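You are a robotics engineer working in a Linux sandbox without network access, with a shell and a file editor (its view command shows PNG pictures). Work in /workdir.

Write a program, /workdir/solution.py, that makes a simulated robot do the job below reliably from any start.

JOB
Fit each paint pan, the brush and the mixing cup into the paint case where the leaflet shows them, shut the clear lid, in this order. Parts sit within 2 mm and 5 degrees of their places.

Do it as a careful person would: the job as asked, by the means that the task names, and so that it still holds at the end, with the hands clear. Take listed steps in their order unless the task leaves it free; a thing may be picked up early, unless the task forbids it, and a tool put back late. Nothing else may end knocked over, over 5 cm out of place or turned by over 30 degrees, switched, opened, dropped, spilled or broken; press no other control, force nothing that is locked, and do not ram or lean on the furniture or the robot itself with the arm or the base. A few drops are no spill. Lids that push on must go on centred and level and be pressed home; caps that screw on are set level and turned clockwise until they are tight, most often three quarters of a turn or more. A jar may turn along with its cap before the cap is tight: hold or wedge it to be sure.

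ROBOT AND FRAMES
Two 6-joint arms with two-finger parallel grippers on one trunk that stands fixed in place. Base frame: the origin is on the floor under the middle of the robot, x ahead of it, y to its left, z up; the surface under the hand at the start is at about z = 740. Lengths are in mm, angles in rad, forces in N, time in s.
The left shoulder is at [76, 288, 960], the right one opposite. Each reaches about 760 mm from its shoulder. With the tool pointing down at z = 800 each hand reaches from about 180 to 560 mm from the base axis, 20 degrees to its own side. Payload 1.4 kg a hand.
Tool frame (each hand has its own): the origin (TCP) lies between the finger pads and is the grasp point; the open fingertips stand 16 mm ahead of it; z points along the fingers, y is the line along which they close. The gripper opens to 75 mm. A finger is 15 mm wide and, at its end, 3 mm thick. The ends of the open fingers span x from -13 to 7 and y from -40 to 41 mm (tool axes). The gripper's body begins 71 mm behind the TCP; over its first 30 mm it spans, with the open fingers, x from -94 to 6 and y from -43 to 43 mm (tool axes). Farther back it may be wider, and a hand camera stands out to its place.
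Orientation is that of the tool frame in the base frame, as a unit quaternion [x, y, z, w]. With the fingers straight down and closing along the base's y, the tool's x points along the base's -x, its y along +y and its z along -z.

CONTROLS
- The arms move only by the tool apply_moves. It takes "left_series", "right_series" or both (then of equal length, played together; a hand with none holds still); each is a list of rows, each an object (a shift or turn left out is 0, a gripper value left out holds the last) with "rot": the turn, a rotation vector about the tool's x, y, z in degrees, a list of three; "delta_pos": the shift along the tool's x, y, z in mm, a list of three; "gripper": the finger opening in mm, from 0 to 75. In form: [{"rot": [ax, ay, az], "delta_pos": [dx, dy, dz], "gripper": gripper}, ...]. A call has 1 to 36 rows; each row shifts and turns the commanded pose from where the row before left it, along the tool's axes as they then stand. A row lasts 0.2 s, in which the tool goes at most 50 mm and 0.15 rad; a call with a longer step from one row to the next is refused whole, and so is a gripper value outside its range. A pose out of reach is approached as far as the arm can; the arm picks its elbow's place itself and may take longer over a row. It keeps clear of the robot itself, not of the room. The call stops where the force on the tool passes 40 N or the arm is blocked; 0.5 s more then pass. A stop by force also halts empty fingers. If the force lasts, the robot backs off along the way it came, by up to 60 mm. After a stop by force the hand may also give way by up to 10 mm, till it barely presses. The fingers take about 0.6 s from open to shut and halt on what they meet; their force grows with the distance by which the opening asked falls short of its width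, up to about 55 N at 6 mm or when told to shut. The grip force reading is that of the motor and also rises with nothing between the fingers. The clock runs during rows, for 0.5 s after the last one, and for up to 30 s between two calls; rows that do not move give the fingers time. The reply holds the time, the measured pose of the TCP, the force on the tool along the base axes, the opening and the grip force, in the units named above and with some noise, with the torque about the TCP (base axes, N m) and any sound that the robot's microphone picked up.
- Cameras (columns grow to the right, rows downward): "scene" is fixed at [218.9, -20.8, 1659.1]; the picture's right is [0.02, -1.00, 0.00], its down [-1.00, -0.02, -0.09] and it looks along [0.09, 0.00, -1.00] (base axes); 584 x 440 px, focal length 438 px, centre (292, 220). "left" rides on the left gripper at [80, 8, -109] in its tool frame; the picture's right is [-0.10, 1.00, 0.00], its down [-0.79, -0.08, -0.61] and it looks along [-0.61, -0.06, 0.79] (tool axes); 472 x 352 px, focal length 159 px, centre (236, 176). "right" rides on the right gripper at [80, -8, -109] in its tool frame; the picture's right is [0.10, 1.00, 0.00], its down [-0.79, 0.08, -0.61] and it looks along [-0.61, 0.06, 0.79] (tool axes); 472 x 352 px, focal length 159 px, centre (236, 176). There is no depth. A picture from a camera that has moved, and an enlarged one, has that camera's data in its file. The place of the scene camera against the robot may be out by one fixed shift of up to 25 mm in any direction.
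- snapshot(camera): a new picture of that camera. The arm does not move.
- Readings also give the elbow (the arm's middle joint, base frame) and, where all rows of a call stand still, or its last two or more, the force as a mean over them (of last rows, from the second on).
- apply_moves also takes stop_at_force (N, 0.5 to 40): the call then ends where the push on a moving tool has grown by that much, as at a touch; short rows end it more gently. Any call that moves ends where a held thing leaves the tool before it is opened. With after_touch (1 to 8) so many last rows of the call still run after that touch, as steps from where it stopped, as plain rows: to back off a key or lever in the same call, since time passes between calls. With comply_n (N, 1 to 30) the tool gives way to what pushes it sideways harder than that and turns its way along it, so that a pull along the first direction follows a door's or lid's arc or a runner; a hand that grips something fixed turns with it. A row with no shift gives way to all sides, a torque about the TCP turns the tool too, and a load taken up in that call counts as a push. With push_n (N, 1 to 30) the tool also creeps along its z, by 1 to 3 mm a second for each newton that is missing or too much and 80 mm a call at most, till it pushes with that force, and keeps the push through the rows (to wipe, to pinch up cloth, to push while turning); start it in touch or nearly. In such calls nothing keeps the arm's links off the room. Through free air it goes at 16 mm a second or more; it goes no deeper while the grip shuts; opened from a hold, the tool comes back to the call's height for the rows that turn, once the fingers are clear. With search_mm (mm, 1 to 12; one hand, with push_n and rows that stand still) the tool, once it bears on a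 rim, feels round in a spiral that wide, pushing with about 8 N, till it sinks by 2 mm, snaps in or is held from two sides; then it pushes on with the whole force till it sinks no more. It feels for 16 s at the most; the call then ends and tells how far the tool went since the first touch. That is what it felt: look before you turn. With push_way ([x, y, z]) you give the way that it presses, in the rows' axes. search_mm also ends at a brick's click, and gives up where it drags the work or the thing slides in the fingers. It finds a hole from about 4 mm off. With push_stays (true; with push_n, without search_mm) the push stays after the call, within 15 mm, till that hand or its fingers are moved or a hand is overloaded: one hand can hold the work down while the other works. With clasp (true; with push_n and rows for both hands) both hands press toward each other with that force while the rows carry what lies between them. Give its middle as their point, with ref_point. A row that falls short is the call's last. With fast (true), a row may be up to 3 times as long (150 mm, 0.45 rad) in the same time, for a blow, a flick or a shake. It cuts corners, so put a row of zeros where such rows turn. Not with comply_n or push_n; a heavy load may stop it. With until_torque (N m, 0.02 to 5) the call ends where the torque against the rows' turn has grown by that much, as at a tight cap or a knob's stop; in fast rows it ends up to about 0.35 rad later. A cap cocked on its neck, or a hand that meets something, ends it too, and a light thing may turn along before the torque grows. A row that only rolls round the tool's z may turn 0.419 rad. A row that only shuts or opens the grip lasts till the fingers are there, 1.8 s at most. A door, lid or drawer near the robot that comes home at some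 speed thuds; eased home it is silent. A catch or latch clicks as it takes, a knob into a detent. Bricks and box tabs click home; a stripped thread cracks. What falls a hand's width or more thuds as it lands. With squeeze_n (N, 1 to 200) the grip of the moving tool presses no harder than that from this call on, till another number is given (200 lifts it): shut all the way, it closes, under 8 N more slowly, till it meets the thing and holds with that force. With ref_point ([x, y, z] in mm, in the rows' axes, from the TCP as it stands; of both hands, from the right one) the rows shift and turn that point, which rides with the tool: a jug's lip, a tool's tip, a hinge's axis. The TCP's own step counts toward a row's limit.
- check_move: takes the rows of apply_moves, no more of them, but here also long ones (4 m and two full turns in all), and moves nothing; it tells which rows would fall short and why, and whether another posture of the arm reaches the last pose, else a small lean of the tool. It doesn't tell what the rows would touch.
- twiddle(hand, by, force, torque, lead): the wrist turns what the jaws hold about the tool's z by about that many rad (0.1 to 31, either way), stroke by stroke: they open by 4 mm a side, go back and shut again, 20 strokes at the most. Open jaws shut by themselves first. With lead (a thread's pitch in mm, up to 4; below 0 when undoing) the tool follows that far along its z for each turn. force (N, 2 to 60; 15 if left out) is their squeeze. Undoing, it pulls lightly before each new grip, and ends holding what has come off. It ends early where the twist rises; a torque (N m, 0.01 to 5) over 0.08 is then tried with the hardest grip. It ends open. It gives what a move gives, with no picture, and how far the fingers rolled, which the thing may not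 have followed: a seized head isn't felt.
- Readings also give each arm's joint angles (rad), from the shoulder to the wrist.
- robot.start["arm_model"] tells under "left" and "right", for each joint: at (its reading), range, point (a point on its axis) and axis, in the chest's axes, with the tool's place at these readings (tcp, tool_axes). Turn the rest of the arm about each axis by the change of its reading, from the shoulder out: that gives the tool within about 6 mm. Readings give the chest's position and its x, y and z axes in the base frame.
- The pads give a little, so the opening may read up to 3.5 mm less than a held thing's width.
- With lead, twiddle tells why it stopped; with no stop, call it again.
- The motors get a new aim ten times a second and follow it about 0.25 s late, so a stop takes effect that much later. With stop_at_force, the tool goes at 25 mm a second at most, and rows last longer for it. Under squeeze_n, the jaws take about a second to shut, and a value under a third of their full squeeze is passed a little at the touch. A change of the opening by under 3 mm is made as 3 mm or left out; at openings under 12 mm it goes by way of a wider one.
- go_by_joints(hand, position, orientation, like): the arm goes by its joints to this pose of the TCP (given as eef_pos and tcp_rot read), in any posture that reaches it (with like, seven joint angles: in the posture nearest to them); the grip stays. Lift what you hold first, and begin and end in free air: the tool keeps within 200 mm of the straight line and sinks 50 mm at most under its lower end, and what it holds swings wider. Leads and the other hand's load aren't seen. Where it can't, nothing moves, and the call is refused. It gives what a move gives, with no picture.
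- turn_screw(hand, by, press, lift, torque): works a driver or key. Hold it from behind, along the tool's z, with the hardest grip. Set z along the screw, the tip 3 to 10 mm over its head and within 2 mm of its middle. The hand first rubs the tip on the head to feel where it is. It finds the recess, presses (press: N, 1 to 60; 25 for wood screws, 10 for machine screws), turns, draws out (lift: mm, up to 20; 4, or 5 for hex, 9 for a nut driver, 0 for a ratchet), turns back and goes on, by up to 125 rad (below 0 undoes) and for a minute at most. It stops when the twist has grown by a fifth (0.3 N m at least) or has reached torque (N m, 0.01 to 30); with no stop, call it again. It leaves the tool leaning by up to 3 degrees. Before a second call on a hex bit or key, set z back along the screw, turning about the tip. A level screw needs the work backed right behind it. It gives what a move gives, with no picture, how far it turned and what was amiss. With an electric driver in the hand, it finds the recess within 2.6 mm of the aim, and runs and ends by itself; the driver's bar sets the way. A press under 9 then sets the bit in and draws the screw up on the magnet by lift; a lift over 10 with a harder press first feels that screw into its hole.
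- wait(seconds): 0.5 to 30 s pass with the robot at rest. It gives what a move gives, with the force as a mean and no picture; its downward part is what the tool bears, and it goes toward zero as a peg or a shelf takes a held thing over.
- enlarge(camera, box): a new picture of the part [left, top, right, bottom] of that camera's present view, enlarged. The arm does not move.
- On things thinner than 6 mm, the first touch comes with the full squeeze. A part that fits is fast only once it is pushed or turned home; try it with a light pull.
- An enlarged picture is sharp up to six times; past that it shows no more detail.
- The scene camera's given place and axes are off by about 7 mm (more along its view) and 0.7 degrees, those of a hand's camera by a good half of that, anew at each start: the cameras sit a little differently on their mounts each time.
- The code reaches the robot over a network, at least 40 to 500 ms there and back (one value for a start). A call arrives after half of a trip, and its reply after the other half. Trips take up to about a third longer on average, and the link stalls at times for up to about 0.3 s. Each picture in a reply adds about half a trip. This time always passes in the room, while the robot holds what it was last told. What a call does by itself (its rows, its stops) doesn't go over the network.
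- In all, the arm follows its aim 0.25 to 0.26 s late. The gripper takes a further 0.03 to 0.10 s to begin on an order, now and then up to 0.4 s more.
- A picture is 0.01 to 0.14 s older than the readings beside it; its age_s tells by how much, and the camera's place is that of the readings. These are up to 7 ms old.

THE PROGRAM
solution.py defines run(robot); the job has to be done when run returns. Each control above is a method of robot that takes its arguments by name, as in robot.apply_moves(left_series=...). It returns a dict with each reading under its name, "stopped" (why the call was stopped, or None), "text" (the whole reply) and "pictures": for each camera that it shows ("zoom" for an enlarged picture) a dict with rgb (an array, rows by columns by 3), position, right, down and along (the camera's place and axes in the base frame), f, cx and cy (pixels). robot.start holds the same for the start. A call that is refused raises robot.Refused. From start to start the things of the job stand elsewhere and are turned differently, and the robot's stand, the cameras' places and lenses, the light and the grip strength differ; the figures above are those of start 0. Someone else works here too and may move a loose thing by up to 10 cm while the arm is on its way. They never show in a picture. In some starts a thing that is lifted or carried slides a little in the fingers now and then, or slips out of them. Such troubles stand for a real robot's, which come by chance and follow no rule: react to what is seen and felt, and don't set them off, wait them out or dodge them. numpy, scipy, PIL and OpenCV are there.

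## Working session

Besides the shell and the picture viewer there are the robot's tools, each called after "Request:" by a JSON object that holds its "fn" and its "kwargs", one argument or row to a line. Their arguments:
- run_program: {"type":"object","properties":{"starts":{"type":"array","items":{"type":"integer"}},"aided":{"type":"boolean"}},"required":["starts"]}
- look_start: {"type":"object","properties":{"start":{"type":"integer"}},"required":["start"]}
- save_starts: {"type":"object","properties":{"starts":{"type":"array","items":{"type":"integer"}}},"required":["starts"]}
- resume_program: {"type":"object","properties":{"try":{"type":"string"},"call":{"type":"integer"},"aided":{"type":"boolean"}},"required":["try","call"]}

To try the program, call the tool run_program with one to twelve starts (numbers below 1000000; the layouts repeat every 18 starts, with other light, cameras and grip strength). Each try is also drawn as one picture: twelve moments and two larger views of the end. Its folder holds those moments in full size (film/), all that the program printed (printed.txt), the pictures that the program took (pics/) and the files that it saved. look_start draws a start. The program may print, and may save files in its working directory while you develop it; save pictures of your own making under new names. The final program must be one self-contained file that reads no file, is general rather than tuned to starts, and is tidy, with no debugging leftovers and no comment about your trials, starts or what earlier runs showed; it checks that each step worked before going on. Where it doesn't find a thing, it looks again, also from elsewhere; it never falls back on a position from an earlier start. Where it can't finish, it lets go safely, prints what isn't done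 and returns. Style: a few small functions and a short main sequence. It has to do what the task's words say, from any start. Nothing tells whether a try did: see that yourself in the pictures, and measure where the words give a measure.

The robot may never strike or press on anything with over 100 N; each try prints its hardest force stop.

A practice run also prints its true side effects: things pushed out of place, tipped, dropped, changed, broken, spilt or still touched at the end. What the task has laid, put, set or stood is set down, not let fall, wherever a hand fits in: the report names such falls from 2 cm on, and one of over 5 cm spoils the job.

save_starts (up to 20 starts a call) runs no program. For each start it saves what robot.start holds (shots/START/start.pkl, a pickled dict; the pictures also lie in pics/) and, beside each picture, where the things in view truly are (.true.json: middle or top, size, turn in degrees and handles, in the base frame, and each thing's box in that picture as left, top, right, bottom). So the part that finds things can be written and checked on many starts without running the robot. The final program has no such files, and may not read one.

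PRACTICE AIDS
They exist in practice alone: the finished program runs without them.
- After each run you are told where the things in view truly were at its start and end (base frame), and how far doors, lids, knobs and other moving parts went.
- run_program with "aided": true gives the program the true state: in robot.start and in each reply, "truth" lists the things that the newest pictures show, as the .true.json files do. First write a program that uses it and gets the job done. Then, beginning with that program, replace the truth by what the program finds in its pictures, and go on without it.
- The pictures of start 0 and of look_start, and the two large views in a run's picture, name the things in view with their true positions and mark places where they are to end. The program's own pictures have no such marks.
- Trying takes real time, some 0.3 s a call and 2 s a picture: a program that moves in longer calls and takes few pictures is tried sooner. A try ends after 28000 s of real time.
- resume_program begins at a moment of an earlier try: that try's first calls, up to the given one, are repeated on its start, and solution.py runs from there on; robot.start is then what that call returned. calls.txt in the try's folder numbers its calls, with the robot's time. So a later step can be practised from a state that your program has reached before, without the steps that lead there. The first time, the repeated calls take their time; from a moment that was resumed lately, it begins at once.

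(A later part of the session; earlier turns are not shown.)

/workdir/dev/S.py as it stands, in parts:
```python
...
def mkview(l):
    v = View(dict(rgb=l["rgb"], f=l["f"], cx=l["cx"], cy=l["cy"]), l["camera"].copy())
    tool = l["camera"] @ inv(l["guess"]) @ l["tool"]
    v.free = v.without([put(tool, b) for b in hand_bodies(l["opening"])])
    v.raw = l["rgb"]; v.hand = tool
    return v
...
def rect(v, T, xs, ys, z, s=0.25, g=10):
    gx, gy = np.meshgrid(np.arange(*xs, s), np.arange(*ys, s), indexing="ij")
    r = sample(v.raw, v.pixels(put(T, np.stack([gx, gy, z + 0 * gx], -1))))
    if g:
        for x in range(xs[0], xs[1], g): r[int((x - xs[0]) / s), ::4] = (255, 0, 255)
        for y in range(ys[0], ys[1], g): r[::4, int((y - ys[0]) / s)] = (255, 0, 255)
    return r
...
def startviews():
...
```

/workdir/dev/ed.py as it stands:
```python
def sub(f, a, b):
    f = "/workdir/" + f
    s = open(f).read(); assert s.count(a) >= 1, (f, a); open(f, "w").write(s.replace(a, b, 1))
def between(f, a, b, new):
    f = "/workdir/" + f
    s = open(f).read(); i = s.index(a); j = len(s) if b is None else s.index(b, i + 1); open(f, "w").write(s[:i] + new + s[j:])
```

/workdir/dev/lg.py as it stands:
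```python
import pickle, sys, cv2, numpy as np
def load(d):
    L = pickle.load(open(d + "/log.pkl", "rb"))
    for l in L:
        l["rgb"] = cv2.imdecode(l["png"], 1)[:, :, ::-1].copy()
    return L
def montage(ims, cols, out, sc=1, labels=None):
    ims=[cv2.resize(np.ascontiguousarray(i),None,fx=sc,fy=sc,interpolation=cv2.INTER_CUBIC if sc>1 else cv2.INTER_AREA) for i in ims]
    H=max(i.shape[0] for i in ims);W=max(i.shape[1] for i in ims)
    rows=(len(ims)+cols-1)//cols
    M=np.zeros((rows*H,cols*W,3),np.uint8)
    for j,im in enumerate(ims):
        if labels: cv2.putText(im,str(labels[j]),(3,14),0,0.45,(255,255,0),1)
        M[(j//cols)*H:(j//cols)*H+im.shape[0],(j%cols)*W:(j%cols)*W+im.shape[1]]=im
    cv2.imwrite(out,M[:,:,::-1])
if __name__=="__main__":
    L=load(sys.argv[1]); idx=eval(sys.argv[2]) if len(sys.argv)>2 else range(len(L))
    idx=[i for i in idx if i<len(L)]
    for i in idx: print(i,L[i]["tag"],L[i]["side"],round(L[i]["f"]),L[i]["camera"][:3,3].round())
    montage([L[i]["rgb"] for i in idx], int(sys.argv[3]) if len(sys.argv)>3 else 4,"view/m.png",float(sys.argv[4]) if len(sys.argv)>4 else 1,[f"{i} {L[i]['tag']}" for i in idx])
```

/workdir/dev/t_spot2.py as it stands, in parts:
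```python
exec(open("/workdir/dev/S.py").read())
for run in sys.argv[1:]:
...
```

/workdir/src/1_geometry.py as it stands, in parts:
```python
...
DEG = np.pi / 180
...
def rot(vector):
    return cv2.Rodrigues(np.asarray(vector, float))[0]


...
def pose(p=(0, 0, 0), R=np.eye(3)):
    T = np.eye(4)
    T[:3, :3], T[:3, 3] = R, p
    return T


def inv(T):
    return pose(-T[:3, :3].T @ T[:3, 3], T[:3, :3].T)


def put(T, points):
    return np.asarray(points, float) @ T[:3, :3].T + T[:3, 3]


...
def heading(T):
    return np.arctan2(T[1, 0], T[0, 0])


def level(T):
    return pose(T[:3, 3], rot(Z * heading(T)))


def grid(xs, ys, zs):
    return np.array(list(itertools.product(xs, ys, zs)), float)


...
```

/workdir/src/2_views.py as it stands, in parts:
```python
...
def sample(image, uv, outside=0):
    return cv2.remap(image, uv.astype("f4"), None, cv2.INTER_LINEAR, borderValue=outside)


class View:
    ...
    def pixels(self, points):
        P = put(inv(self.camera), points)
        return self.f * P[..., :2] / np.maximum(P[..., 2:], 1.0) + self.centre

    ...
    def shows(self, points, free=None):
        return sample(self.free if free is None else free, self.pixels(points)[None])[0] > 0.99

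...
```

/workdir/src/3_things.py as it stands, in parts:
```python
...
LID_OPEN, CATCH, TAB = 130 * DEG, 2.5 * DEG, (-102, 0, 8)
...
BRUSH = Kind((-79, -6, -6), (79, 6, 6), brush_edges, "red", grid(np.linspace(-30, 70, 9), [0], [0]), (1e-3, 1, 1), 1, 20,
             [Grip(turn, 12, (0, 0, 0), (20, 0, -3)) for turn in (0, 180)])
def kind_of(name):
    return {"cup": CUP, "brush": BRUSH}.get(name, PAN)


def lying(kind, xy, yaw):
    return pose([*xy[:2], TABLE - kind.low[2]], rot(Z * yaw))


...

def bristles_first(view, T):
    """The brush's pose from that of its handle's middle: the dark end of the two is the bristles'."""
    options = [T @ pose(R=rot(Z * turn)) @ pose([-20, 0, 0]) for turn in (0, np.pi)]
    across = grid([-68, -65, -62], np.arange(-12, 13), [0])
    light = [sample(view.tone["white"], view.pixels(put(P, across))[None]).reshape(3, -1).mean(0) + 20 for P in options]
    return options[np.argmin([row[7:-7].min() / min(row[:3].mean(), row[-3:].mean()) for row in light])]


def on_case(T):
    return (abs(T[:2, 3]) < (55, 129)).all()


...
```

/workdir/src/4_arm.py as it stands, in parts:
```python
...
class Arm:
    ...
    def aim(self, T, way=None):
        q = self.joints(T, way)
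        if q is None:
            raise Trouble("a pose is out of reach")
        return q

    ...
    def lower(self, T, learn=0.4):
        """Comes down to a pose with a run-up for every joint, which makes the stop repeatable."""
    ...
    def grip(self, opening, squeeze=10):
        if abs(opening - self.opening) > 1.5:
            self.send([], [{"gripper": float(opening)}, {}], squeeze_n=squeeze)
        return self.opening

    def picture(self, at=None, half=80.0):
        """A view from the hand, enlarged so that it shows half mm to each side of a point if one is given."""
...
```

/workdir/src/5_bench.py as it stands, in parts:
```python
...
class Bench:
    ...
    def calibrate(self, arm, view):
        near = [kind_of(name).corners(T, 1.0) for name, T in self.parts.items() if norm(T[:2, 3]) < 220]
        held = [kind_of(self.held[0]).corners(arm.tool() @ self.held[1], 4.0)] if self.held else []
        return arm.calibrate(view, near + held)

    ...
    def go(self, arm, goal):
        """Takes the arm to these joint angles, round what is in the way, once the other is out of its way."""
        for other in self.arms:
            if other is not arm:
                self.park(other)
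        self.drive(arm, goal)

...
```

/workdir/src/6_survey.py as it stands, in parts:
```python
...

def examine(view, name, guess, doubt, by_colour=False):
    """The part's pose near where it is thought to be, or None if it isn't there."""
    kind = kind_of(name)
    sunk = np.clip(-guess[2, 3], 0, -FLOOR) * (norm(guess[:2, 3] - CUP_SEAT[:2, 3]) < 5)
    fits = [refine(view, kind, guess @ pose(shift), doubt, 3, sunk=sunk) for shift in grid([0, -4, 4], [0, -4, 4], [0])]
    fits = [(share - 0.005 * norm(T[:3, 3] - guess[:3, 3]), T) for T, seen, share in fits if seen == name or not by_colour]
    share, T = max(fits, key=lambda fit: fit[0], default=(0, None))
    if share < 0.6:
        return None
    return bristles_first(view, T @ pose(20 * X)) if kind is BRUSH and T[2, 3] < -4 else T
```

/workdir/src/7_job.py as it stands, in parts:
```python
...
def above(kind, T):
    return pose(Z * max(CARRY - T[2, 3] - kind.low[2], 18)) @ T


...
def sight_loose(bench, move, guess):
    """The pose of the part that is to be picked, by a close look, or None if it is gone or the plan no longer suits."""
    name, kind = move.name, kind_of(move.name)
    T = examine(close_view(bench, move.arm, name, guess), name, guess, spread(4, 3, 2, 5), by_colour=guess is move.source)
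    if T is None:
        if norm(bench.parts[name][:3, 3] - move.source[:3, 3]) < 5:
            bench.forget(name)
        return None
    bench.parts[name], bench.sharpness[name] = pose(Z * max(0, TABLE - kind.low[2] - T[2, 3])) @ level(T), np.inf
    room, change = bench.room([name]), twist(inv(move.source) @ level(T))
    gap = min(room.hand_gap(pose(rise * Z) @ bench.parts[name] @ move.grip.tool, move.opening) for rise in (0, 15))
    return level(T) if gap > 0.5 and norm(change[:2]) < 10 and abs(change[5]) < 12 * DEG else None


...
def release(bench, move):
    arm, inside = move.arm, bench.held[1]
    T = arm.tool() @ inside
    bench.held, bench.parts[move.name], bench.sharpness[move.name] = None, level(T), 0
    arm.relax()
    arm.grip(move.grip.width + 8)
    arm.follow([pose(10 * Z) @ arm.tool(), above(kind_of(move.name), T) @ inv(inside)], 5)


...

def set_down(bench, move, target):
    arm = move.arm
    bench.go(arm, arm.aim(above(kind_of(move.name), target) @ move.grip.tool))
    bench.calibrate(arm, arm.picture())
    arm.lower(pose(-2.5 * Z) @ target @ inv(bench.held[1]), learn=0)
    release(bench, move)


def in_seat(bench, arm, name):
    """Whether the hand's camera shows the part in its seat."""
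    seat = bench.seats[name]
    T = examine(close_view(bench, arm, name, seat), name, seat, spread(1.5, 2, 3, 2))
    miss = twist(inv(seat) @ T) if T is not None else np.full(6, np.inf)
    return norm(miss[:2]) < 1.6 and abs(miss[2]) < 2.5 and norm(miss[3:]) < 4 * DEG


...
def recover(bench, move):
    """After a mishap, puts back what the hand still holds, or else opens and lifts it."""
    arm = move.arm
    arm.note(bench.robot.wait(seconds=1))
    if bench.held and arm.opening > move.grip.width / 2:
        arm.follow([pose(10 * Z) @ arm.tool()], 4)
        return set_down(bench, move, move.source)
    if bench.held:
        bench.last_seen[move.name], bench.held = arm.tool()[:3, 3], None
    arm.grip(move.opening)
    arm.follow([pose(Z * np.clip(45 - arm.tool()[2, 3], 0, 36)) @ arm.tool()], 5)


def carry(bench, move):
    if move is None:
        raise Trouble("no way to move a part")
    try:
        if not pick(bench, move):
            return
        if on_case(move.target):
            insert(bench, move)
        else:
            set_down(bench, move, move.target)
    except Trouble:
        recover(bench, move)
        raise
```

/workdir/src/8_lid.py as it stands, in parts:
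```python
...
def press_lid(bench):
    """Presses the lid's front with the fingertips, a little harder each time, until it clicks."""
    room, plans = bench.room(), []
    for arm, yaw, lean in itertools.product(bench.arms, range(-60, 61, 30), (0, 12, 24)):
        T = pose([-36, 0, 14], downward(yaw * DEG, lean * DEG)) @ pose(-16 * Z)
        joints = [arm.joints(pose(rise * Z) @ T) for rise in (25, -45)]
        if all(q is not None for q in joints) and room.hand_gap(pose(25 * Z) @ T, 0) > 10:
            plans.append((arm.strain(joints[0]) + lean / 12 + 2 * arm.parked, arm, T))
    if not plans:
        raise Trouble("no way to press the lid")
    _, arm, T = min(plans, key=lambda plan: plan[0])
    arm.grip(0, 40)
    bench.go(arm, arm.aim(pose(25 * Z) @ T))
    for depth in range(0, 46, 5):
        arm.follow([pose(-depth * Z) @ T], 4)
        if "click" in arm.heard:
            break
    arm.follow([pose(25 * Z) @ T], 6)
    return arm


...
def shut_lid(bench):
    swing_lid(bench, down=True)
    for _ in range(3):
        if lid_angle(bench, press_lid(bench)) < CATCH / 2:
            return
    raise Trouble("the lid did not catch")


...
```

```bash
cd /workdir; cat > dev/sum.sh <<'E'
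#!/bin/sh
# short digest of a run
grep -E "MOVE|Try|Gave|Done|search|lid |sight_held|in_seat|Error|error" $1/printed.txt | sed -e 's/  */ /g' -e 's/| guess \[[^]]*\]//' -e 's/\[ /[/g' | awk '/in_seat/{n++; if (n>1 && last ~ /in_seat/) next} {last=$0; print}' | cut -c1-150
E
chmod +x dev/sum.sh; dev/sum.sh runs/017_start2; echo; dev/sum.sh runs/017_start4
```

```text
[68s #12] search red [90 60 0]
[96s #16] MOVE red left w36 o52 lean -22 tip 7.5 [-187. 78. -16.] -> [20. 98. -6.] -90
[129s #21] sight_held red [24.9 99.3 22.3] yaw -88.8 tilt [-6.4 9.7]  sh 1.00 op 35.4 true [24. 100. 18.] yaw -89.0 tilt 12.0
[142s #22] sight_held red [20.3 98.3 -5.4] yaw -90.0 tilt [-1.8 1.7]  sh 1.00 op 35.4 true [21. 98. -7.] yaw -90.0 tilt 3.0
[147s #23] in_seat red [20. 98.1 -6.6] yaw 89.9 tilt [0.8 0.4]  sh 1.00 op 44.5 true [21. 98. -7.] yaw -90.0 tilt 0.0
[147s #23] MOVE orange left w36 o52 lean 0 tip 7.5 [-48. 192. -16.] -> [20. 70. -6.] -90
[166s #25] MOVE orange left w36 o52 lean 0 tip 7.5 [-48. 203. -16.] -> [20. 70. -6.] -90
[197s #31] sight_held orange [26.2 72.4 21.3] yaw -89.3 tilt [-6.5 8.7]  sh 0.97 op 35.4 true [26. 73. 17.] yaw -90.0 tilt 11.0
[210s #32] sight_held orange [19.9 70.6 -5.3] yaw -90.1 tilt [-1.5 2. ]  sh 1.00 op 35.4 true [20. 70. -7.] yaw -90.0 tilt 4.0
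[215s #33] in_seat orange [20.1 70.5 -6.7] yaw 90.2 tilt [-0.6 -0.9]  sh 1.00 op 44.3 true [20. 70. -7.] yaw -90.0 tilt 0.0
[215s #33] MOVE yellow right w36 o52 lean 30 tip 7.5 [95. -160. -16.] -> [-90. 60. -16.] 90
[260s #37] MOVE yellow left w36 o52 lean 0 tip 7.5 [-88. 61. -19.] -> [20. 42. -6.] -90
[290s #42] sight_held yellow [22.4 41.7 21.2] yaw -90.1 tilt [-7.1 8.5]  sh 0.93 op 35.4 true [22. 42. 16.] yaw -90.0 tilt 11.0
[304s #43] sight_held yellow [19.9 43. -4.9] yaw -90.2 tilt [-1.8 2.1]  sh 1.00 op 35.4 true [20. 42. -7.] yaw -90.0 tilt 4.0
[308s #44] in_seat yellow [19.9 42.5 -6.8] yaw 89.9 tilt [-0.3 -0.9]  sh 1.00 op 44.5 true [20. 42. -7.] yaw -90.0 tilt 0.0
[308s #44] MOVE green left w36 o52 lean 0 tip 7.5 [-137. 166. -16.] -> [20. 14. -6.] -90
[346s #49] sight_held green [23.4 20.7 20.9] yaw -89.2 tilt [-6.3 9.4]  sh 1.00 op 35.5 true [23. 21. 17.] yaw -89.0 tilt 11.0
[360s #50] sight_held green [19.9 15.2 -4.2] yaw -90.0 tilt [-1.6 0.7]  sh 1.00 op 35.5 true [20. 14. -6.] yaw -90.0 tilt 3.0
[365s #51] in_seat green [20. 14.5 -6.9] yaw 89.9 tilt [-0. -0.8]  sh 1.00 op 44.5 true [20. 14. -7.] yaw -90.0 tilt 0.0
[365s #51] MOVE blue left w36 o52 lean 0 tip 7.5 [73. 271. -16.] -> [20. -14. -6.] -90
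[395s #56] sight_held blue [21.4 -13.1 18. ] yaw -89.6 tilt [-6.7 8.5]  sh 0.99 op 35.4 true [21. -13. 14.] yaw -90.0 tilt 12.0
[408s #57] sight_held blue [20.2 -13.5 -5.4] yaw -90.0 tilt [-1.6 2.5]  sh 1.00 op 35.4 true [20. -14. -7.] yaw -90.0 tilt 4.0
[413s #58] in_seat blue [20.2 -13.5 -6.7] yaw 90.0 tilt [-0.1 -1. ]  sh 1.00 op 44.3 true [21. -14. -7.] yaw -90.0 tilt 0.0
[413s #58] MOVE purple right w24 o40 lean 0 tip 7.5 [-36. -292. -16.] -> [-120. -120. -16.] 0
[454s #63] MOVE purple left w36 o52 lean 0 tip 7.5 [-118. -120. -17.] -> [20. -42. -6.] -90
[500s #69] sight_held purple [29.9 -47.7 25. ] yaw -89.9 tilt [-7.4 8.6]  sh 0.95 op 35.4 true [29. -47. 20.] yaw 90.0 tilt 12.0
[514s #70] sight_held purple [19.9 -41.4 -4. ] yaw -89.9 tilt [-1.6 2.3]  sh 1.00 op 35.4 true [20. -42. -6.] yaw 90.0 tilt 4.0
[519s #71] in_seat purple [20.2 -41.4 -6.7] yaw 90.1 tilt [0.2 -0.8]  sh 1.00 op 44.5 true [21. -42. -7.] yaw 90.0 tilt 0.0
[519s #71] MOVE brown left w36 o52 lean -22 tip 7.5 [-203. -91. -16.] -> [-180. -90. -16.] -90
[583s #76] MOVE brown left w36 o52 lean 0 tip 7.5 [-179. -91. -12.] -> [20. -70. -6.] -90
[606s #82] sight_held brown [23.5 -71.2 21.6] yaw -90.1 tilt [-6. 9.9]  sh 0.99 op 35.4 true [23. -70. 17.] yaw -90.0 tilt 12.0
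[620s #83] sight_held brown [20.3 -69.9 -5.5] yaw -89.9 tilt [-1.8 2. ]  sh 1.00 op 35.4 true [20. -70. -7.] yaw -90.0 tilt 4.0
[624s #84] in_seat brown [20.1 -69.7 -6.7] yaw 90.2 tilt [0.2 -0.8]  sh 1.00 op 44.5 true [21. -70. -7.] yaw -90.0 tilt 0.0
[624s #84] MOVE black left w36 o52 lean 0 tip 7.5 [-61. 352. -16.] -> [20. -98. -6.] -90
[668s #90] sight_held black [23.2 -102.1 21.1] yaw -90.2 tilt [-6.5 10. ]  sh 1.00 op 35.4 true [23. -101. 17.] yaw 90.0 tilt 12.0
[682s #91] sight_held black [20.8 -99. -5.1] yaw -89.9 tilt [-1.7 2.4]  sh 1.00 op 35.4 true [20. -98. -7.] yaw 90.0 tilt 4.0
[687s #92] in_seat black [20.1 -97.8 -7. ] yaw 90.2 tilt [0.2 -0.8]  sh 1.00 op 44.3 true [21. -98. -7.] yaw 90.0 tilt 0.0
[687s #92] MOVE brush left w12 o28 lean 0 tip -3 [-186. 328. -10.] -> [-23. 27. 2.] -90
[714s #95] MOVE brush left w12 o28 lean 0 tip -3 [-200. 366. -10.] -> [-23. 27. 2.] -90
[738s #97] MOVE brush left w12 o28 lean 0 tip -3 [-183. 327. -10.] -> [-23. 27. 2.] -90
[784s #102] sight_held brush [-26.6 28. 23.6] yaw -89.0 tilt [0.7 2.5]  sh 0.82 op 11.0 true [-26. 28. 20.] yaw -89.0 tilt 1.0
[792s #103] sight_held brush [-23.4 25.5 0.3] yaw -89.5 tilt [-0.2 0.7]  sh 0.92 op 11.0 true [-23. 27. -5.] yaw -90.0 tilt 12.0
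[797s #104] in_seat brush [-23.4 27.9 0.3] yaw -89.8 tilt [-0. 0.9]  sh 0.83 op 20.2 true [-23. 28. -5.] yaw -90.0 tilt 11.0
[797s #104] MOVE cup right w32 o48 lean 0 tip 7.5 [-96. -265. -16.] -> [-23. -86. -6.] 0
[829s #109] sight_held cup [-17.5 -88.7 23. ] yaw -1.1 tilt [-10.9 -7.7]  sh 0.89 op 31.0 true [-20. -91. 20.] yaw 33.0 tilt 15.0
[844s #110] sight_held cup [-23.5 -85.7 -5.2] yaw -0.8 tilt [-10. -1.2]  sh 0.72 op 31.0 true [-23. -87. -6.] yaw 32.0 tilt 6.0
[849s #111] in_seat cup [-23.7 -86. -8.7] yaw -0.0 tilt [-3.4 -0.3]  sh 0.83 op 40.0 true [-23. -86. -7.] yaw 32.0 tilt 0.0
[914s #125] lid 1.8 [2.5]
[945s #128] lid -0.5 [-0.0]
Done: all parts are in their places and the lid is shut.

[95s #12] MOVE red right w36 o52 lean 0 tip 7.5 [-50. -241. -16.] -> [-120. -120. -16.] 0
[132s #16] MOVE red left w24 o40 lean 12 tip 7.5 [-119. -120. -16.] -> [20. 98. -6.] -90
[169s #21] sight_held red [18.9 98. 14.1] yaw -89.3 tilt [-6.1 -8.8]  sh 1.00 op 23.4 true [18. 97. 10.] yaw 91.0 tilt 11.0
[182s #22] sight_held red [20.6 98.2 -6.3] yaw -90.0 tilt [-1.8 -2.7]  sh 0.99 op 23.4 true [20. 98. -7.] yaw 90.0 tilt 3.0
[188s #23] in_seat red [19.6 98. -6.9] yaw 90.0 tilt [0.3 -0.1]  sh 1.00 op 32.4 true [20. 98. -7.] yaw 90.0 tilt 0.0
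[188s #23] MOVE orange left w36 o52 lean 0 tip 7.5 [-120. 118. -16.] -> [20. 70. -6.] -90
[214s #28] sight_held orange [22.1 71.2 21.7] yaw -89.6 tilt [-6.2 8.8]  sh 0.94 op 35.6 true [21. 72. 16.] yaw -89.0 tilt 11.0
[228s #29] sight_held orange [20.2 70.7 -4.8] yaw -89.5 tilt [-2. 2.3]  sh 1.00 op 35.6 true [20. 70. -7.] yaw -90.0 tilt 4.0
[233s #30] in_seat orange [20.2 70.6 -6.4] yaw 89.9 tilt [0.4 -0.9]  sh 1.00 op 44.6 true [21. 70. -7.] yaw -90.0 tilt 0.0
[233s #30] MOVE yellow right w36 o52 lean 0 tip 7.5 [-66. -178. -16.] -> [-120. -120. -16.] 0
[276s #34] MOVE yellow left w36 o52 lean 12 tip 7.5 [-120. -120. -16.] -> [20. 42. -6.] -90
[325s #41] sight_held yellow [20.9 38.6 20.4] yaw -90.4 tilt [-5.8 9.2]  sh 1.00 op 35.3 true [21. 39. 16.] yaw -90.0 tilt 11.0
[339s #42] sight_held yellow [19.9 43.2 -2.7] yaw -89.8 tilt [-1.8 1.5]  sh 1.00 op 35.3 true [20. 42. -4.] yaw -90.0 tilt 3.0
[344s #43] in_seat yellow [20.1 42.6 -6.8] yaw 90.4 tilt [0.1 -1.2]  sh 1.00 op 44.3 true [21. 42. -7.] yaw -90.0 tilt 0.0
[344s #43] MOVE green left w36 o44 lean 12 tip 7.5 [-84. 26. -16.] -> [20. 14. -6.] -90
[369s #48] sight_held green [19.7 9.9 21.3] yaw -90.7 tilt [-6.6 9.7]  sh 1.00 op 35.3 true [19. 11. 17.] yaw 90.0 tilt 12.0
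[384s #49] sight_held green [20. 14.7 -3.9] yaw -89.7 tilt [-1.4 1.8]  sh 1.00 op 35.3 true [20. 14. -5.] yaw 90.0 tilt 3.0
[389s #50] in_seat green [20.1 14.3 -7.1] yaw 89.6 tilt [0.1 -1.2]  sh 1.00 op 44.3 true [21. 14. -7.] yaw 90.0 tilt 0.0
[389s #50] MOVE blue left w36 o52 lean 12 tip 7.5 [-156. 212. -16.] -> [20. -14. -6.] -90
[430s #56] sight_held blue [27.2 -11.2 25. ] yaw -89.7 tilt [-6.7 9.4]  sh 1.00 op 35.3 true [27. -11. 21.] yaw -90.0 tilt 12.0
[446s #57] sight_held blue [20.3 -13.9 -3.6] yaw -90.0 tilt [-1.7 2.5]  sh 1.00 op 35.3 true [20. -14. -5.] yaw -90.0 tilt 4.0
[451s #58] in_seat blue [19.8 -13.5 -6.9] yaw 89.8 tilt [0. -1.3]  sh 1.00 op 44.3 true [20. -14. -7.] yaw -90.0 tilt 0.0
[451s #58] MOVE purple right w36 o52 lean 12 tip 7.5 [8. -305. -16.] -> [20. -42. -6.] 90
[483s #63] sight_held purple [22.1 -42. 21.2] yaw 89.6 tilt [-7.2 10.3]  sh 1.00 op 35.3 true [21. -40. 16.] yaw 89.0 tilt 12.0
[496s #64] sight_held purple [20.4 -42.6 -5.5] yaw 89.9 tilt [-2. 3.4]  sh 1.00 op 35.3 true [20. -42. -7.] yaw 90.0 tilt 3.0
[501s #65] in_seat purple [20.1 -42.4 -6.5] yaw 90.1 tilt [0.2 0.8]  sh 1.00 op 44.3 true [21. -42. -7.] yaw 90.0 tilt 0.0
[501s #65] MOVE brown left w36 o52 lean 22 tip 7.5 [0. 194. -16.] -> [20. -70. -6.] -90
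[543s #70] sight_held brown [27.1 -68.1 22.4] yaw -89.5 tilt [-7.4 9.5]  sh 1.00 op 35.3 true [26. -67. 18.] yaw -89.0 tilt 12.0
[559s #71] sight_held brown [20.4 -70.5 -5.3] yaw -90.0 tilt [-1.6 2.8]  sh 0.98 op 35.3 true [20. -70. -7.] yaw -90.0 tilt 4.0
[564s #72] in_seat brown [20.2 -70. -6.9] yaw 89.8 tilt [-0.1 -0.5]  sh 1.00 op 44.3 true [21. -70. -7.] yaw -90.0 tilt 0.0
[564s #72] MOVE black left w36 o52 lean 30 tip 7.5 [-68. 366. -16.] -> [20. -98. -6.] -90
[606s #78] sight_held black [25.5 -99.1 23.7] yaw -90.3 tilt [-7.3 10.8]  sh 1.00 op 35.3 true [25. -98. 19.] yaw 90.0 tilt 13.0
[621s #79] sight_held black [20.4 -99.1 -4.9] yaw -90.2 tilt [-1.7 2.7]  sh 1.00 op 35.3 true [20. -98. -6.] yaw 90.0 tilt 3.0
[626s #80] in_seat black [20. -97.8 -6.6] yaw 89.8 tilt [-0. -0.2]  sh 1.00 op 44.3 true [20. -98. -7.] yaw 90.0 tilt 0.0
[626s #80] MOVE brush right w12 o28 lean -12 tip -3 [107. -206. -10.] -> [-120. -120. -10.] 135
[691s #85] MOVE brush right w12 o28 lean 12 tip -3 [-120. -121. -11.] -> [-23. 27. 2.] -90
[724s #90] sight_held brush [-19.3 25. 26.9] yaw -90.9 tilt [-0.6 -1.9]  sh 0.88 op 11.2 true [-19. 23. 19.] yaw -91.0 tilt 33.0
[733s #91] sight_held brush [-23.1 27.8 0.3] yaw -90.5 tilt [-0.1 -0.5]  sh 0.88 op 11.2 true [-23. 26. -8.] yaw -90.0 tilt 34.0
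[738s #92] in_seat brush [-23.6 26.4 1.6] yaw -89.8 tilt [0. -1.2]  sh 0.95 op 20.2 true [-23. 26. -6.] yaw -90.0 tilt 34.0
[738s #92] MOVE cup right w32 o48 lean 0 tip 7.5 [-194. -122. -16.] -> [-23. -86. -6.] 0
[769s #98] sight_held cup [-19. -83.8 23.1] yaw -0.6 tilt [-11.6 -11. ]  sh 0.92 op 31.3 true [-22. -86. 20.] yaw 28.0 tilt 16.0
[784s #99] sight_held cup [-23.8 -86.1 -2.6] yaw -0.5 tilt [-7.8 -4.7]  sh 0.74 op 31.3 true [-23. -86. -4.] yaw 28.0 tilt 3.0
[790s #100] in_seat cup [-23. -86.2 -7.3] yaw 0.0 tilt [-3.4 1.2]  sh 0.86 op 40.3 true [-23. -86. -7.] yaw 28.0 tilt 0.0
[847s #114] lid 2.3 [2.6]
[881s #116] lid -0.3 [-0.0]
Done: all parts are in their places and the lid is shut.
```

View /workdir/runs/017_start4/film.png

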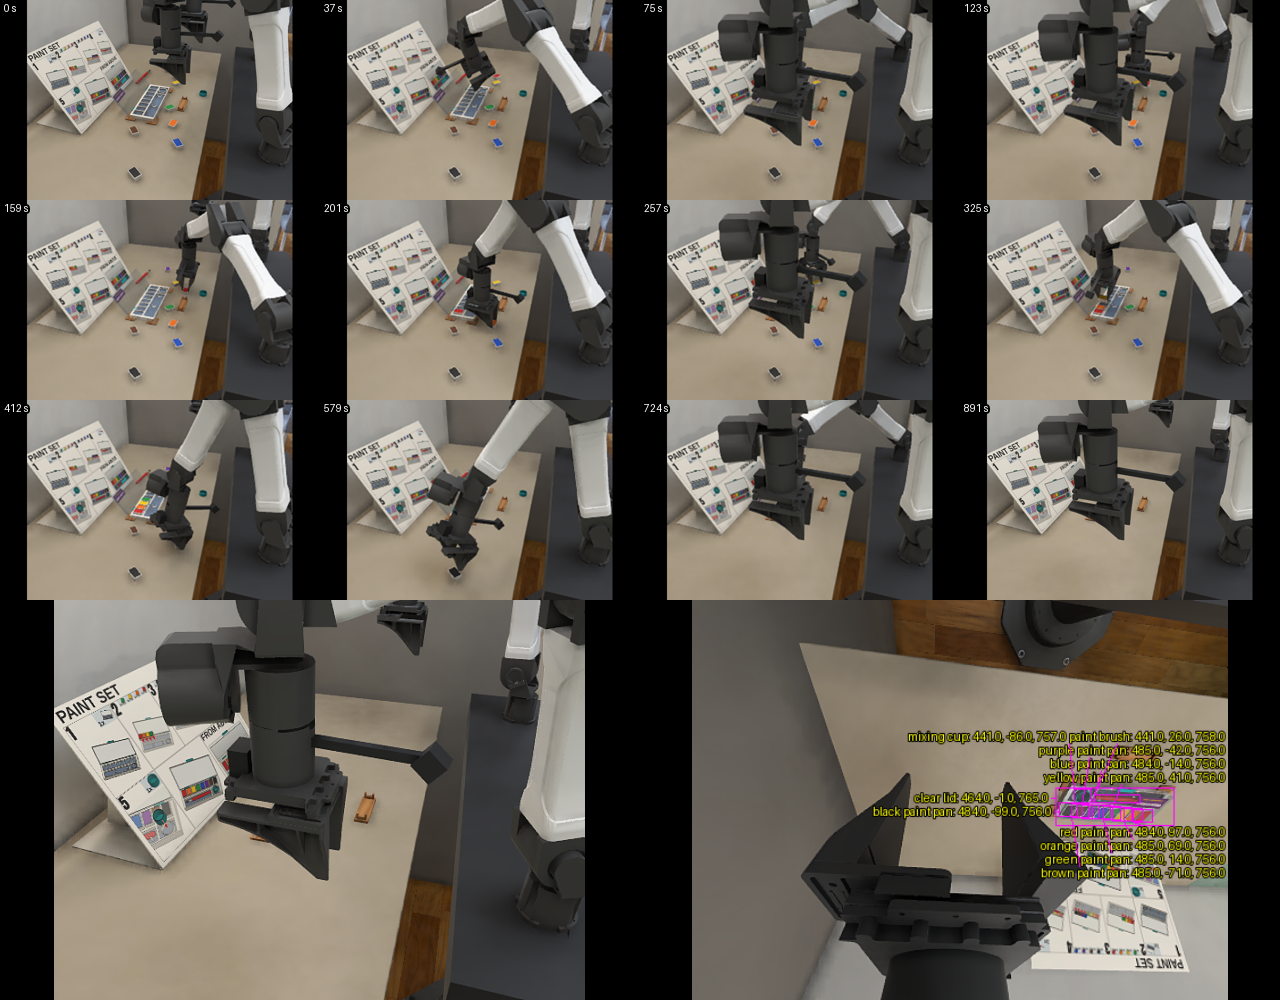

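```bash
cd /workdir; python - <<'E'
exec(open("dev/S.py").read())
L = load("runs/017_start4")
ims=[cv2.resize(L[i]["rgb"],None,fx=1.4,fy=1.4,interpolation=cv2.INTER_CUBIC) for i in (81,86,89,109)]
montage(ims,2,"view/m.png")
for i in (81, 109):
    print([t for t in L[i]["truth"] if "brush" in t["name"]])
E
grep -E "brush" runs/017_start4/printed.txt | sed -e 's/  */ /g' | cut -c1-200;  grep -E "brush" runs/017_start2/printed.txt | sed -e 's/  */ /g' | cut -c1-200
```

```text
[{'name': 'paint brush', 'centre': [572.0, -205.0, 746.0], 'size': [158.0, 12.0, 12.0], 'yaw': 84.0, 'tilt': 0, 'foot_top_z': [740.0, 752.0]}]
[{'name': 'paint brush', 'centre': [441.0, 26.0, 758.0], 'size': [158.0, 12.0, 12.0], 'yaw': -90.0, 'tilt': 34, 'foot_top_z': [750.0, 766.0]}]
[626s #80] MOVE brush right w12 o28 lean -12 tip -3 [ 107. -206. -10.] -> [-120. -120. -10.] 135
[656s #82] sight_loose brush [ 106.4 -204.7 -10.4] yaw 83.7 tilt [0.2 1.5] | guess [ 107. -206. -10.] sh 1.00 op 29.2 true [ 108. -205. -16.] yaw 84.0 tilt 0.0
[661s #83] sight_loose brush [ 106.6 -204.6 -11. ] yaw 83.7 tilt [0.2 1.7] | guess [ 106.4 -204.7 -10.4] sh 0.89 op 29.2 true [ 108. -205. -16.] yaw 84.0 tilt 0.0
[665s #84] sight_loose brush [ 106.5 -204.4 -11. ] yaw 83.7 tilt [0.2 1.7] | guess [ 106.6 -204.6 -11. ] sh 0.90 op 29.2 true [ 108. -205. -16.] yaw 84.0 tilt 0.0
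[691s #85] MOVE brush right w12 o28 lean 12 tip -3 [-120. -121. -11.] -> [-23. 27. 2.] -90
[696s #87] sight_loose brush [-121.9 -123.9 -10.9] yaw 134.4 tilt [-1.1 1.2] | guess [-120.1 -120.6 -11.3] sh 1.00 op 28.1 true [-121. -123. -18.] yaw 134.0 tilt 34.0
[701s #88] sight_loose brush [-121. -123.5 -10.4] yaw 134.3 tilt [-1.2 1.2] | guess [-121.9 -123.9 -10.9] sh 0.86 op 28.1 true [-121. -123. -18.] yaw 134.0 tilt 34.0
[724s #90] sight_held brush [-19.3 25. 26.9] yaw -90.9 tilt [-0.6 -1.9] | guess [-19.6 25. 27.3] sh 0.88 op 11.2 true [-19. 23. 19.] yaw -91.0 tilt 33.0
[733s #91] sight_held brush [-23.1 27.8 0.3] yaw -90.5 tilt [-0.1 -0.5] | guess [-23.3 27.7 0.5] sh 0.88 op 11.2 true [-23. 26. -8.] yaw -90.0 tilt 34.0
[738s #92] in_seat brush [-23.6 26.4 1.6] yaw -89.8 tilt [ 0. -1.2] | guess [-23. 27.2 2. ] sh 0.95 op 20.2 true [-23. 26. -6.] yaw -90.0 tilt 34.0
[795s #110] in_seat brush [-22.7 27.1 0.5] yaw -89.1 tilt [ 0. -1.6] | guess [-23. 27.2 2. ] sh 0.99 op 74.9 true [-23. 27. -6.] yaw -90.0 tilt 34.0
[687s #92] MOVE brush left w12 o28 lean 0 tip -3 [-186. 328. -10.] -> [-23. 27. 2.] -90
[707s #94] sight_loose brush [-185.5 326.6 -11.5] yaw 111.7 tilt [ 0.9 -2.3] | guess [-186.2 328. -10. ] sh 1.00 op 29.3 true [-183. 326. -16.] yaw 112.0 tilt 0.0
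[711s #95] sight_loose brush [-199.9 365.5 -16.2] yaw -68.2 tilt [-0.6 1.6] | guess [-185.5 326.6 -11.5] sh 0.86 op 29.3 true [-183. 326. -16.] yaw 112.0 tilt 0.0
[714s #95] MOVE brush left w12 o28 lean 0 tip -3 [-200. 366. -10.] -> [-23. 27. 2.] -90
[736s #97] sight_loose brush [-183. 326.6 -9.9] yaw 112.1 tilt [-0.6 1.5] | guess [-199.9 365.5 -10. ] sh 0.92 op 29.3 true [-183. 326. -16.] yaw 112.0 tilt 0.0
[738s #97] MOVE brush left w12 o28 lean 0 tip -3 [-183. 327. -10.] -> [-23. 27. 2.] -90
[762s #99] sight_loose brush [-185.6 325.9 -11.5] yaw 111.9 tilt [ 0.9 -2.2] | guess [-183. 326.6 -9.9] sh 1.00 op 29.3 true [-183. 326. -16.] yaw 112.0 tilt 0.0
[766s #100] sight_loose brush [-185.4 328. -11.7] yaw 112.1 tilt [ 1.2 -3. ] | guess [-185.6 325.9 -11.5] sh 0.70 op 29.3 true [-183. 326. -16.] yaw 112.0 tilt 0.0
[784s #102] sight_held brush [-26.6 28. 23.6] yaw -89.0 tilt [0.7 2.5] | guess [-26.6 27.8 23.5] sh 0.82 op 11.0 true [-26. 28. 20.] yaw -89.0 tilt 1.0
[792s #103] sight_held brush [-23.4 25.5 0.3] yaw -89.5 tilt [-0.2 0.7] | guess [-23.2 25.7 0.5] sh 0.92 op 11.0 true [-23. 27. -5.] yaw -90.0 tilt 12.0
[797s #104] in_seat brush [-23.4 27.9 0.3] yaw -89.8 tilt [-0. 0.9] | guess [-23. 27.2 2. ] sh 0.83 op 20.2 true [-23. 28. -5.] yaw -90.0 tilt 11.0
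[866s #121] in_seat brush [-23.3 27.4 2.7] yaw -90.6 tilt [-0. -1.7] | guess [-23. 27.2 2. ] sh 1.00 op 75.0 true [-23. 28. -5.] yaw -90.0 tilt 11.0
```

View /workdir/view/m.png

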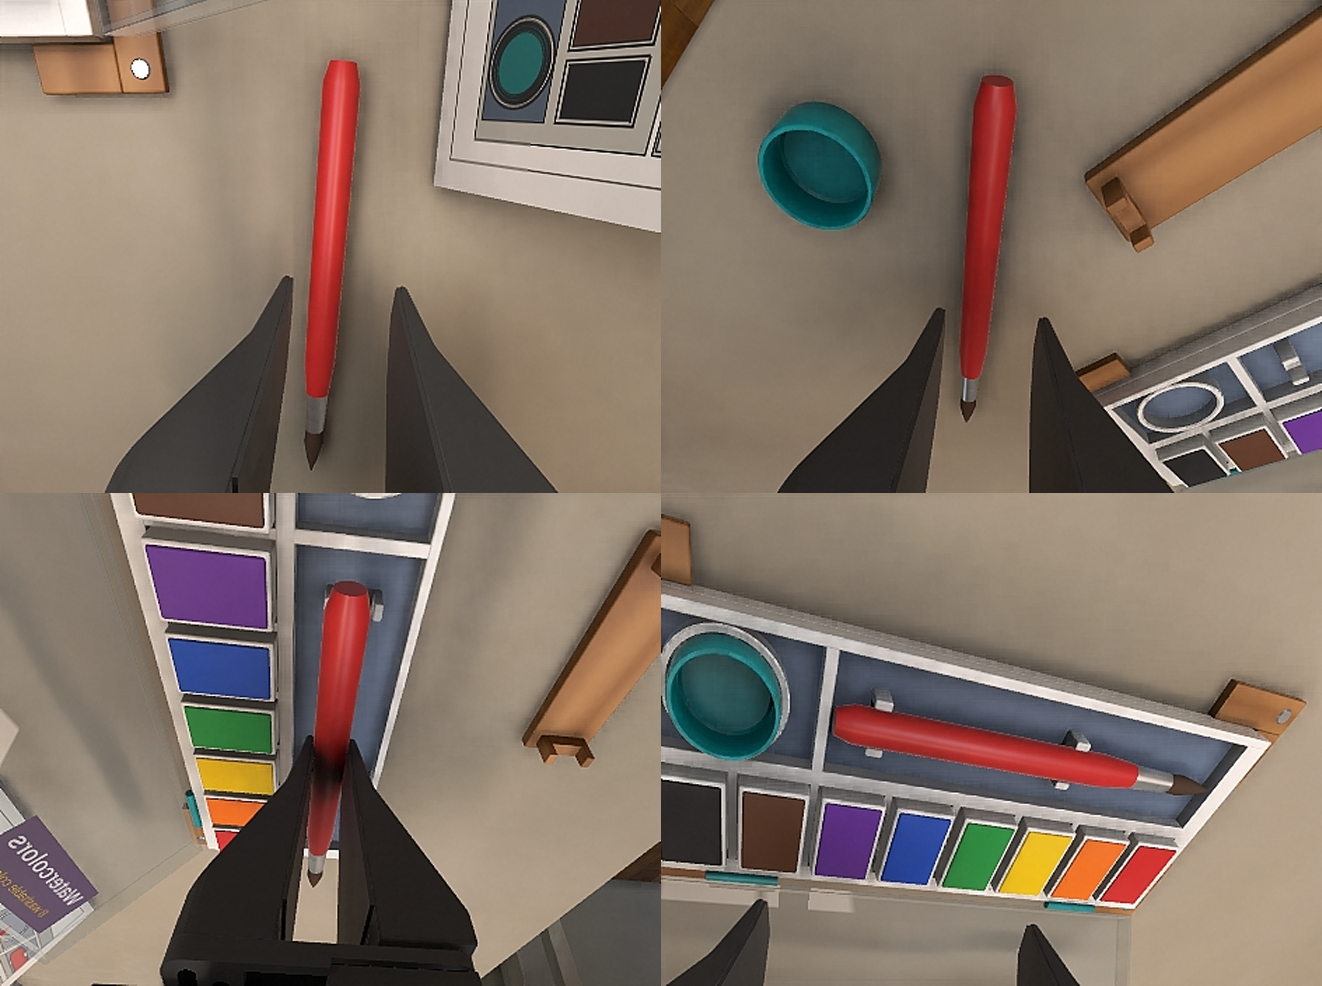

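```bash
cd /workdir; python - <<'E'
import pickle, numpy as np
np.set_printoptions(precision=1, suppress=True, linewidth=200)
for r in ("016_start10","017_start2","017_start4"):
    S = pickle.load(open(f"runs/{r}/sends.pkl","rb"))
    print(r)
    for s in S:
        if "press_lid/follow" in s["tag"]: print("  ", s["side"], s["want"][:3,3], s["got"][:3,3], s["W"][:3])
E
grep -n -i "click\|thud" runs/017_start4/calls.txt | head; tail -5 runs/017_start4/calls.txt | cut -c1-300
```

```text
016_start10
   left [-38.8   1.6  29.8] [-39.2  -0.4  33. ] [-1.4 -1.3  4.3]
   left [-38.9   1.6  24.7] [-39.4  -0.5  32.5] [-2.8  1.3  5.9]
   left [-38.9   1.6  19.7] [-39.2   0.1  32.2] [-1.1 -1.1  8.6]
   left [-38.9   1.6  14.7] [-39.3   0.1  31.7] [-1.1  0.  10.2]
   left [-38.9   1.6   9.7] [-39.4   0.   28.7] [-0.4 -0.8 11.2]
   left [-39.3   1.9  53.6] [-38.4   1.9  50.8] [-0.5 -1.  -3.7]
017_start2
   left [-35.4  -0.4  30.3] [-35.8  -0.1  31.5] [0.4 0.1 4.2]
   left [-36.  -0.  25.] [-35.9   0.   30.1] [-2.1  0.   7. ]
   left [-36.  -0.  20.] [-35.9   0.1  27.7] [-0.6  1.2  6.4]
   left [-37.2   0.6  53.2] [-39.3   2.5  48.5] [-0.7 -0.5 -3.3]
017_start4
   right [-38.9  -1.7  29.6] [-39.   -2.2  33.1] [-2.8 -2.   4.3]
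   right [-38.9  -1.7  24.7] [-39.1  -2.1  32.9] [-3.2 -1.9  7. ]
   right [-38.9  -1.7  19.7] [-38.8  -2.5  32.7] [-1.  -0.7  7.2]
   right [-38.9  -1.7  14.7] [-39.3  -2.1  32. ] [-3.3 -1.4  9.6]
   right [-38.9  -1.7   9.7] [-39.4  -2.1  31.6] [-2.9 -2.1 10.9]
   right [-38.9  -1.7   4.7] [-39.2  -2.2  28.8] [-1.9 -1.4 12.2]
   right [-39.3  -2.   53.1] [-38.1  -3.7  50.3] [-0.5 -1.1 -3.1]
352 880.9 s apply_moves
353 881.2 s snapshot
354 881.6 s enlarge
355 889.8 s apply_moves
356 890.8 s apply_moves
```

```bash
cd /workdir; python - <<'E'
exec(open("dev/ed.py").read())
between("src/3_things.py", "def bristles_first(view, T):", "def on_case", '''def bristles_first(view, T):
    """The brush's pose from that of its handle's middle: the dark end of the two is the bristles'."""
    def lightness(P):
        across = put(P, grid([-68, -65, -62], np.arange(-10, 11), [0]))
        row = sample(view.tone["white"], view.pixels(across)[None]).reshape(3, -1).mean(0) + 20
        return row[5:-5].min() / min(row[:2].mean(), row[-2:].mean()) if view.shows(across).all() else 0.78

    return min((T @ pose(R=rot(Z * turn)) @ pose(-20 * X) for turn in (0, np.pi)), key=lightness)


''')
sub("src/6_survey.py", "if kind is BRUSH and T[2, 3] < -4 else T", "if kind is BRUSH and afresh else T")
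sub("src/6_survey.py", "by_colour=False):", "afresh=False):")
sub("src/6_survey.py", "or not by_colour]", "or not afresh]")
sub("src/6_survey.py", '''"""The part's pose near where it is thought to be, or None if it isn't there."""''',
 '''"""The part's pose near where it is thought to be, or None; afresh, its colour and its ends are checked too."""''')
sub("src/7_job.py", "by_colour=guess is move.source", "afresh=guess is move.source")
sub("src/7_job.py", '''    bench.held, bench.parts[move.name], bench.sharpness[move.name] = None, level(T), 0
''', '''    bench.held, bench.sharpness[move.name] = None, 0
    bench.parts[move.name] = pose([*T[:2, 3], move.target[2, 3]], rot(Z * heading(T)))
''')
between("src/7_job.py", "def set_down(", "def in_seat", '''def set_down(bench, move):
    arm = move.arm
    bench.go(arm, arm.aim(above(kind_of(move.name), move.target) @ move.grip.tool))
    bench.calibrate(arm, arm.picture())
    arm.lower(pose(-3 * Z) @ move.target @ inv(bench.held[1]), learn=0)
    release(bench, move)


''')
sub("src/7_job.py", "return set_down(bench, move, move.source)", "return set_down(bench, move._replace(target=move.source))")
sub("src/7_job.py", "set_down(bench, move, move.target)", "set_down(bench, move)")
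sub("src/8_lid.py", "for rise in (25, -45)]", "for rise in (25, -72)]")
sub("src/8_lid.py", "range(0, 46, 5)", "range(0, 73, 6)")
sub("src/8_lid.py", "< CATCH / 2:", "< CATCH / 3:")
E
python - <<'E'
exec(open("/workdir/dev/S.py").read())
bad = n = 0
for s, cam, v, o, P in startviews():
    if "brush" not in P: continue
    T = lying(BRUSH, P["brush"][:3, 3], heading(P["brush"]))
    if not v.shows(put(T, [[20, 0, 0]]))[0]: continue
    R = bristles_first(v, T @ pose(20 * X) @ pose(R=rot(Z * np.pi))); n += 1
    if R[:3, 0] @ T[:3, 0] < 0: bad += 1; print("flip", s, cam, v.shows(put(T, [[-65, 0, 0], [105, 0, 0]])))
print(bad, n)
for r in ("016_start10", "017_start2", "017_start4"):
    for i, l in enumerate(load("runs/" + r)):
        if l.get("name") == "brush" and l["part"] is not None and l["part"][2, 3] < -4 and "loose" in l["tag"]:
            v = mkview(l); T = l["part"]; R = bristles_first(v, T @ pose(20 * X) @ pose(R=rot(Z * np.pi)))
            print(r, i + 1, round(heading(T) / DEG), round(heading(R) / DEG), v.shows(put(T, [[-65, 0, 0], [105, 0, 0]])))
E
```

```text
flip 3 scene [ True  True]
flip 3 left [ True  True]
2 51
016_start10 108 -55 -55 [False  True]
016_start10 109 -55 125 [False  True]
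016_start10 110 -55 -55 [False  True]
016_start10 111 -55 -55 [False  True]
017_start2 94 112 112 [False  True]
017_start2 95 -68 112 [ True False]
017_start2 97 112 112 [ True False]
017_start2 99 112 112 [False  True]
017_start2 100 112 112 [False  True]
017_start4 82 84 84 [ True False]
017_start4 83 84 -96 [False False]
017_start4 84 84 -96 [False False]
017_start4 87 134 134 [ True False]
017_start4 88 134 134 [ True False]
```

```bash
cd /workdir; python - <<'E'
exec(open("/workdir/dev/S.py").read())
ims=[]
for s, cam, v, o, P in startviews():
    if s != 3 or "brush" not in P: continue
    T = lying(BRUSH, P["brush"][:3, 3], heading(P["brush"]))
    print(cam, T[:3,3], heading(T)/DEG)
    ims.append(rect(v, T, (-100, 140), (-50, 50), 0, 0.4, 0).transpose(1,0,2).copy())
L = load("runs/016_start10"); l = L[108]; v = mkview(l); ims.append(rect(v, l["part"], (-100, 140), (-50, 50), 0, 0.4, 0).transpose(1,0,2).copy())
montage(ims,2,"view/m.png")
E
```

```text
scene [  -4. -279.  -10.] 80.0
left [  -4. -279.  -10.] 80.0
right [  -4. -279.  -10.] 80.0
```

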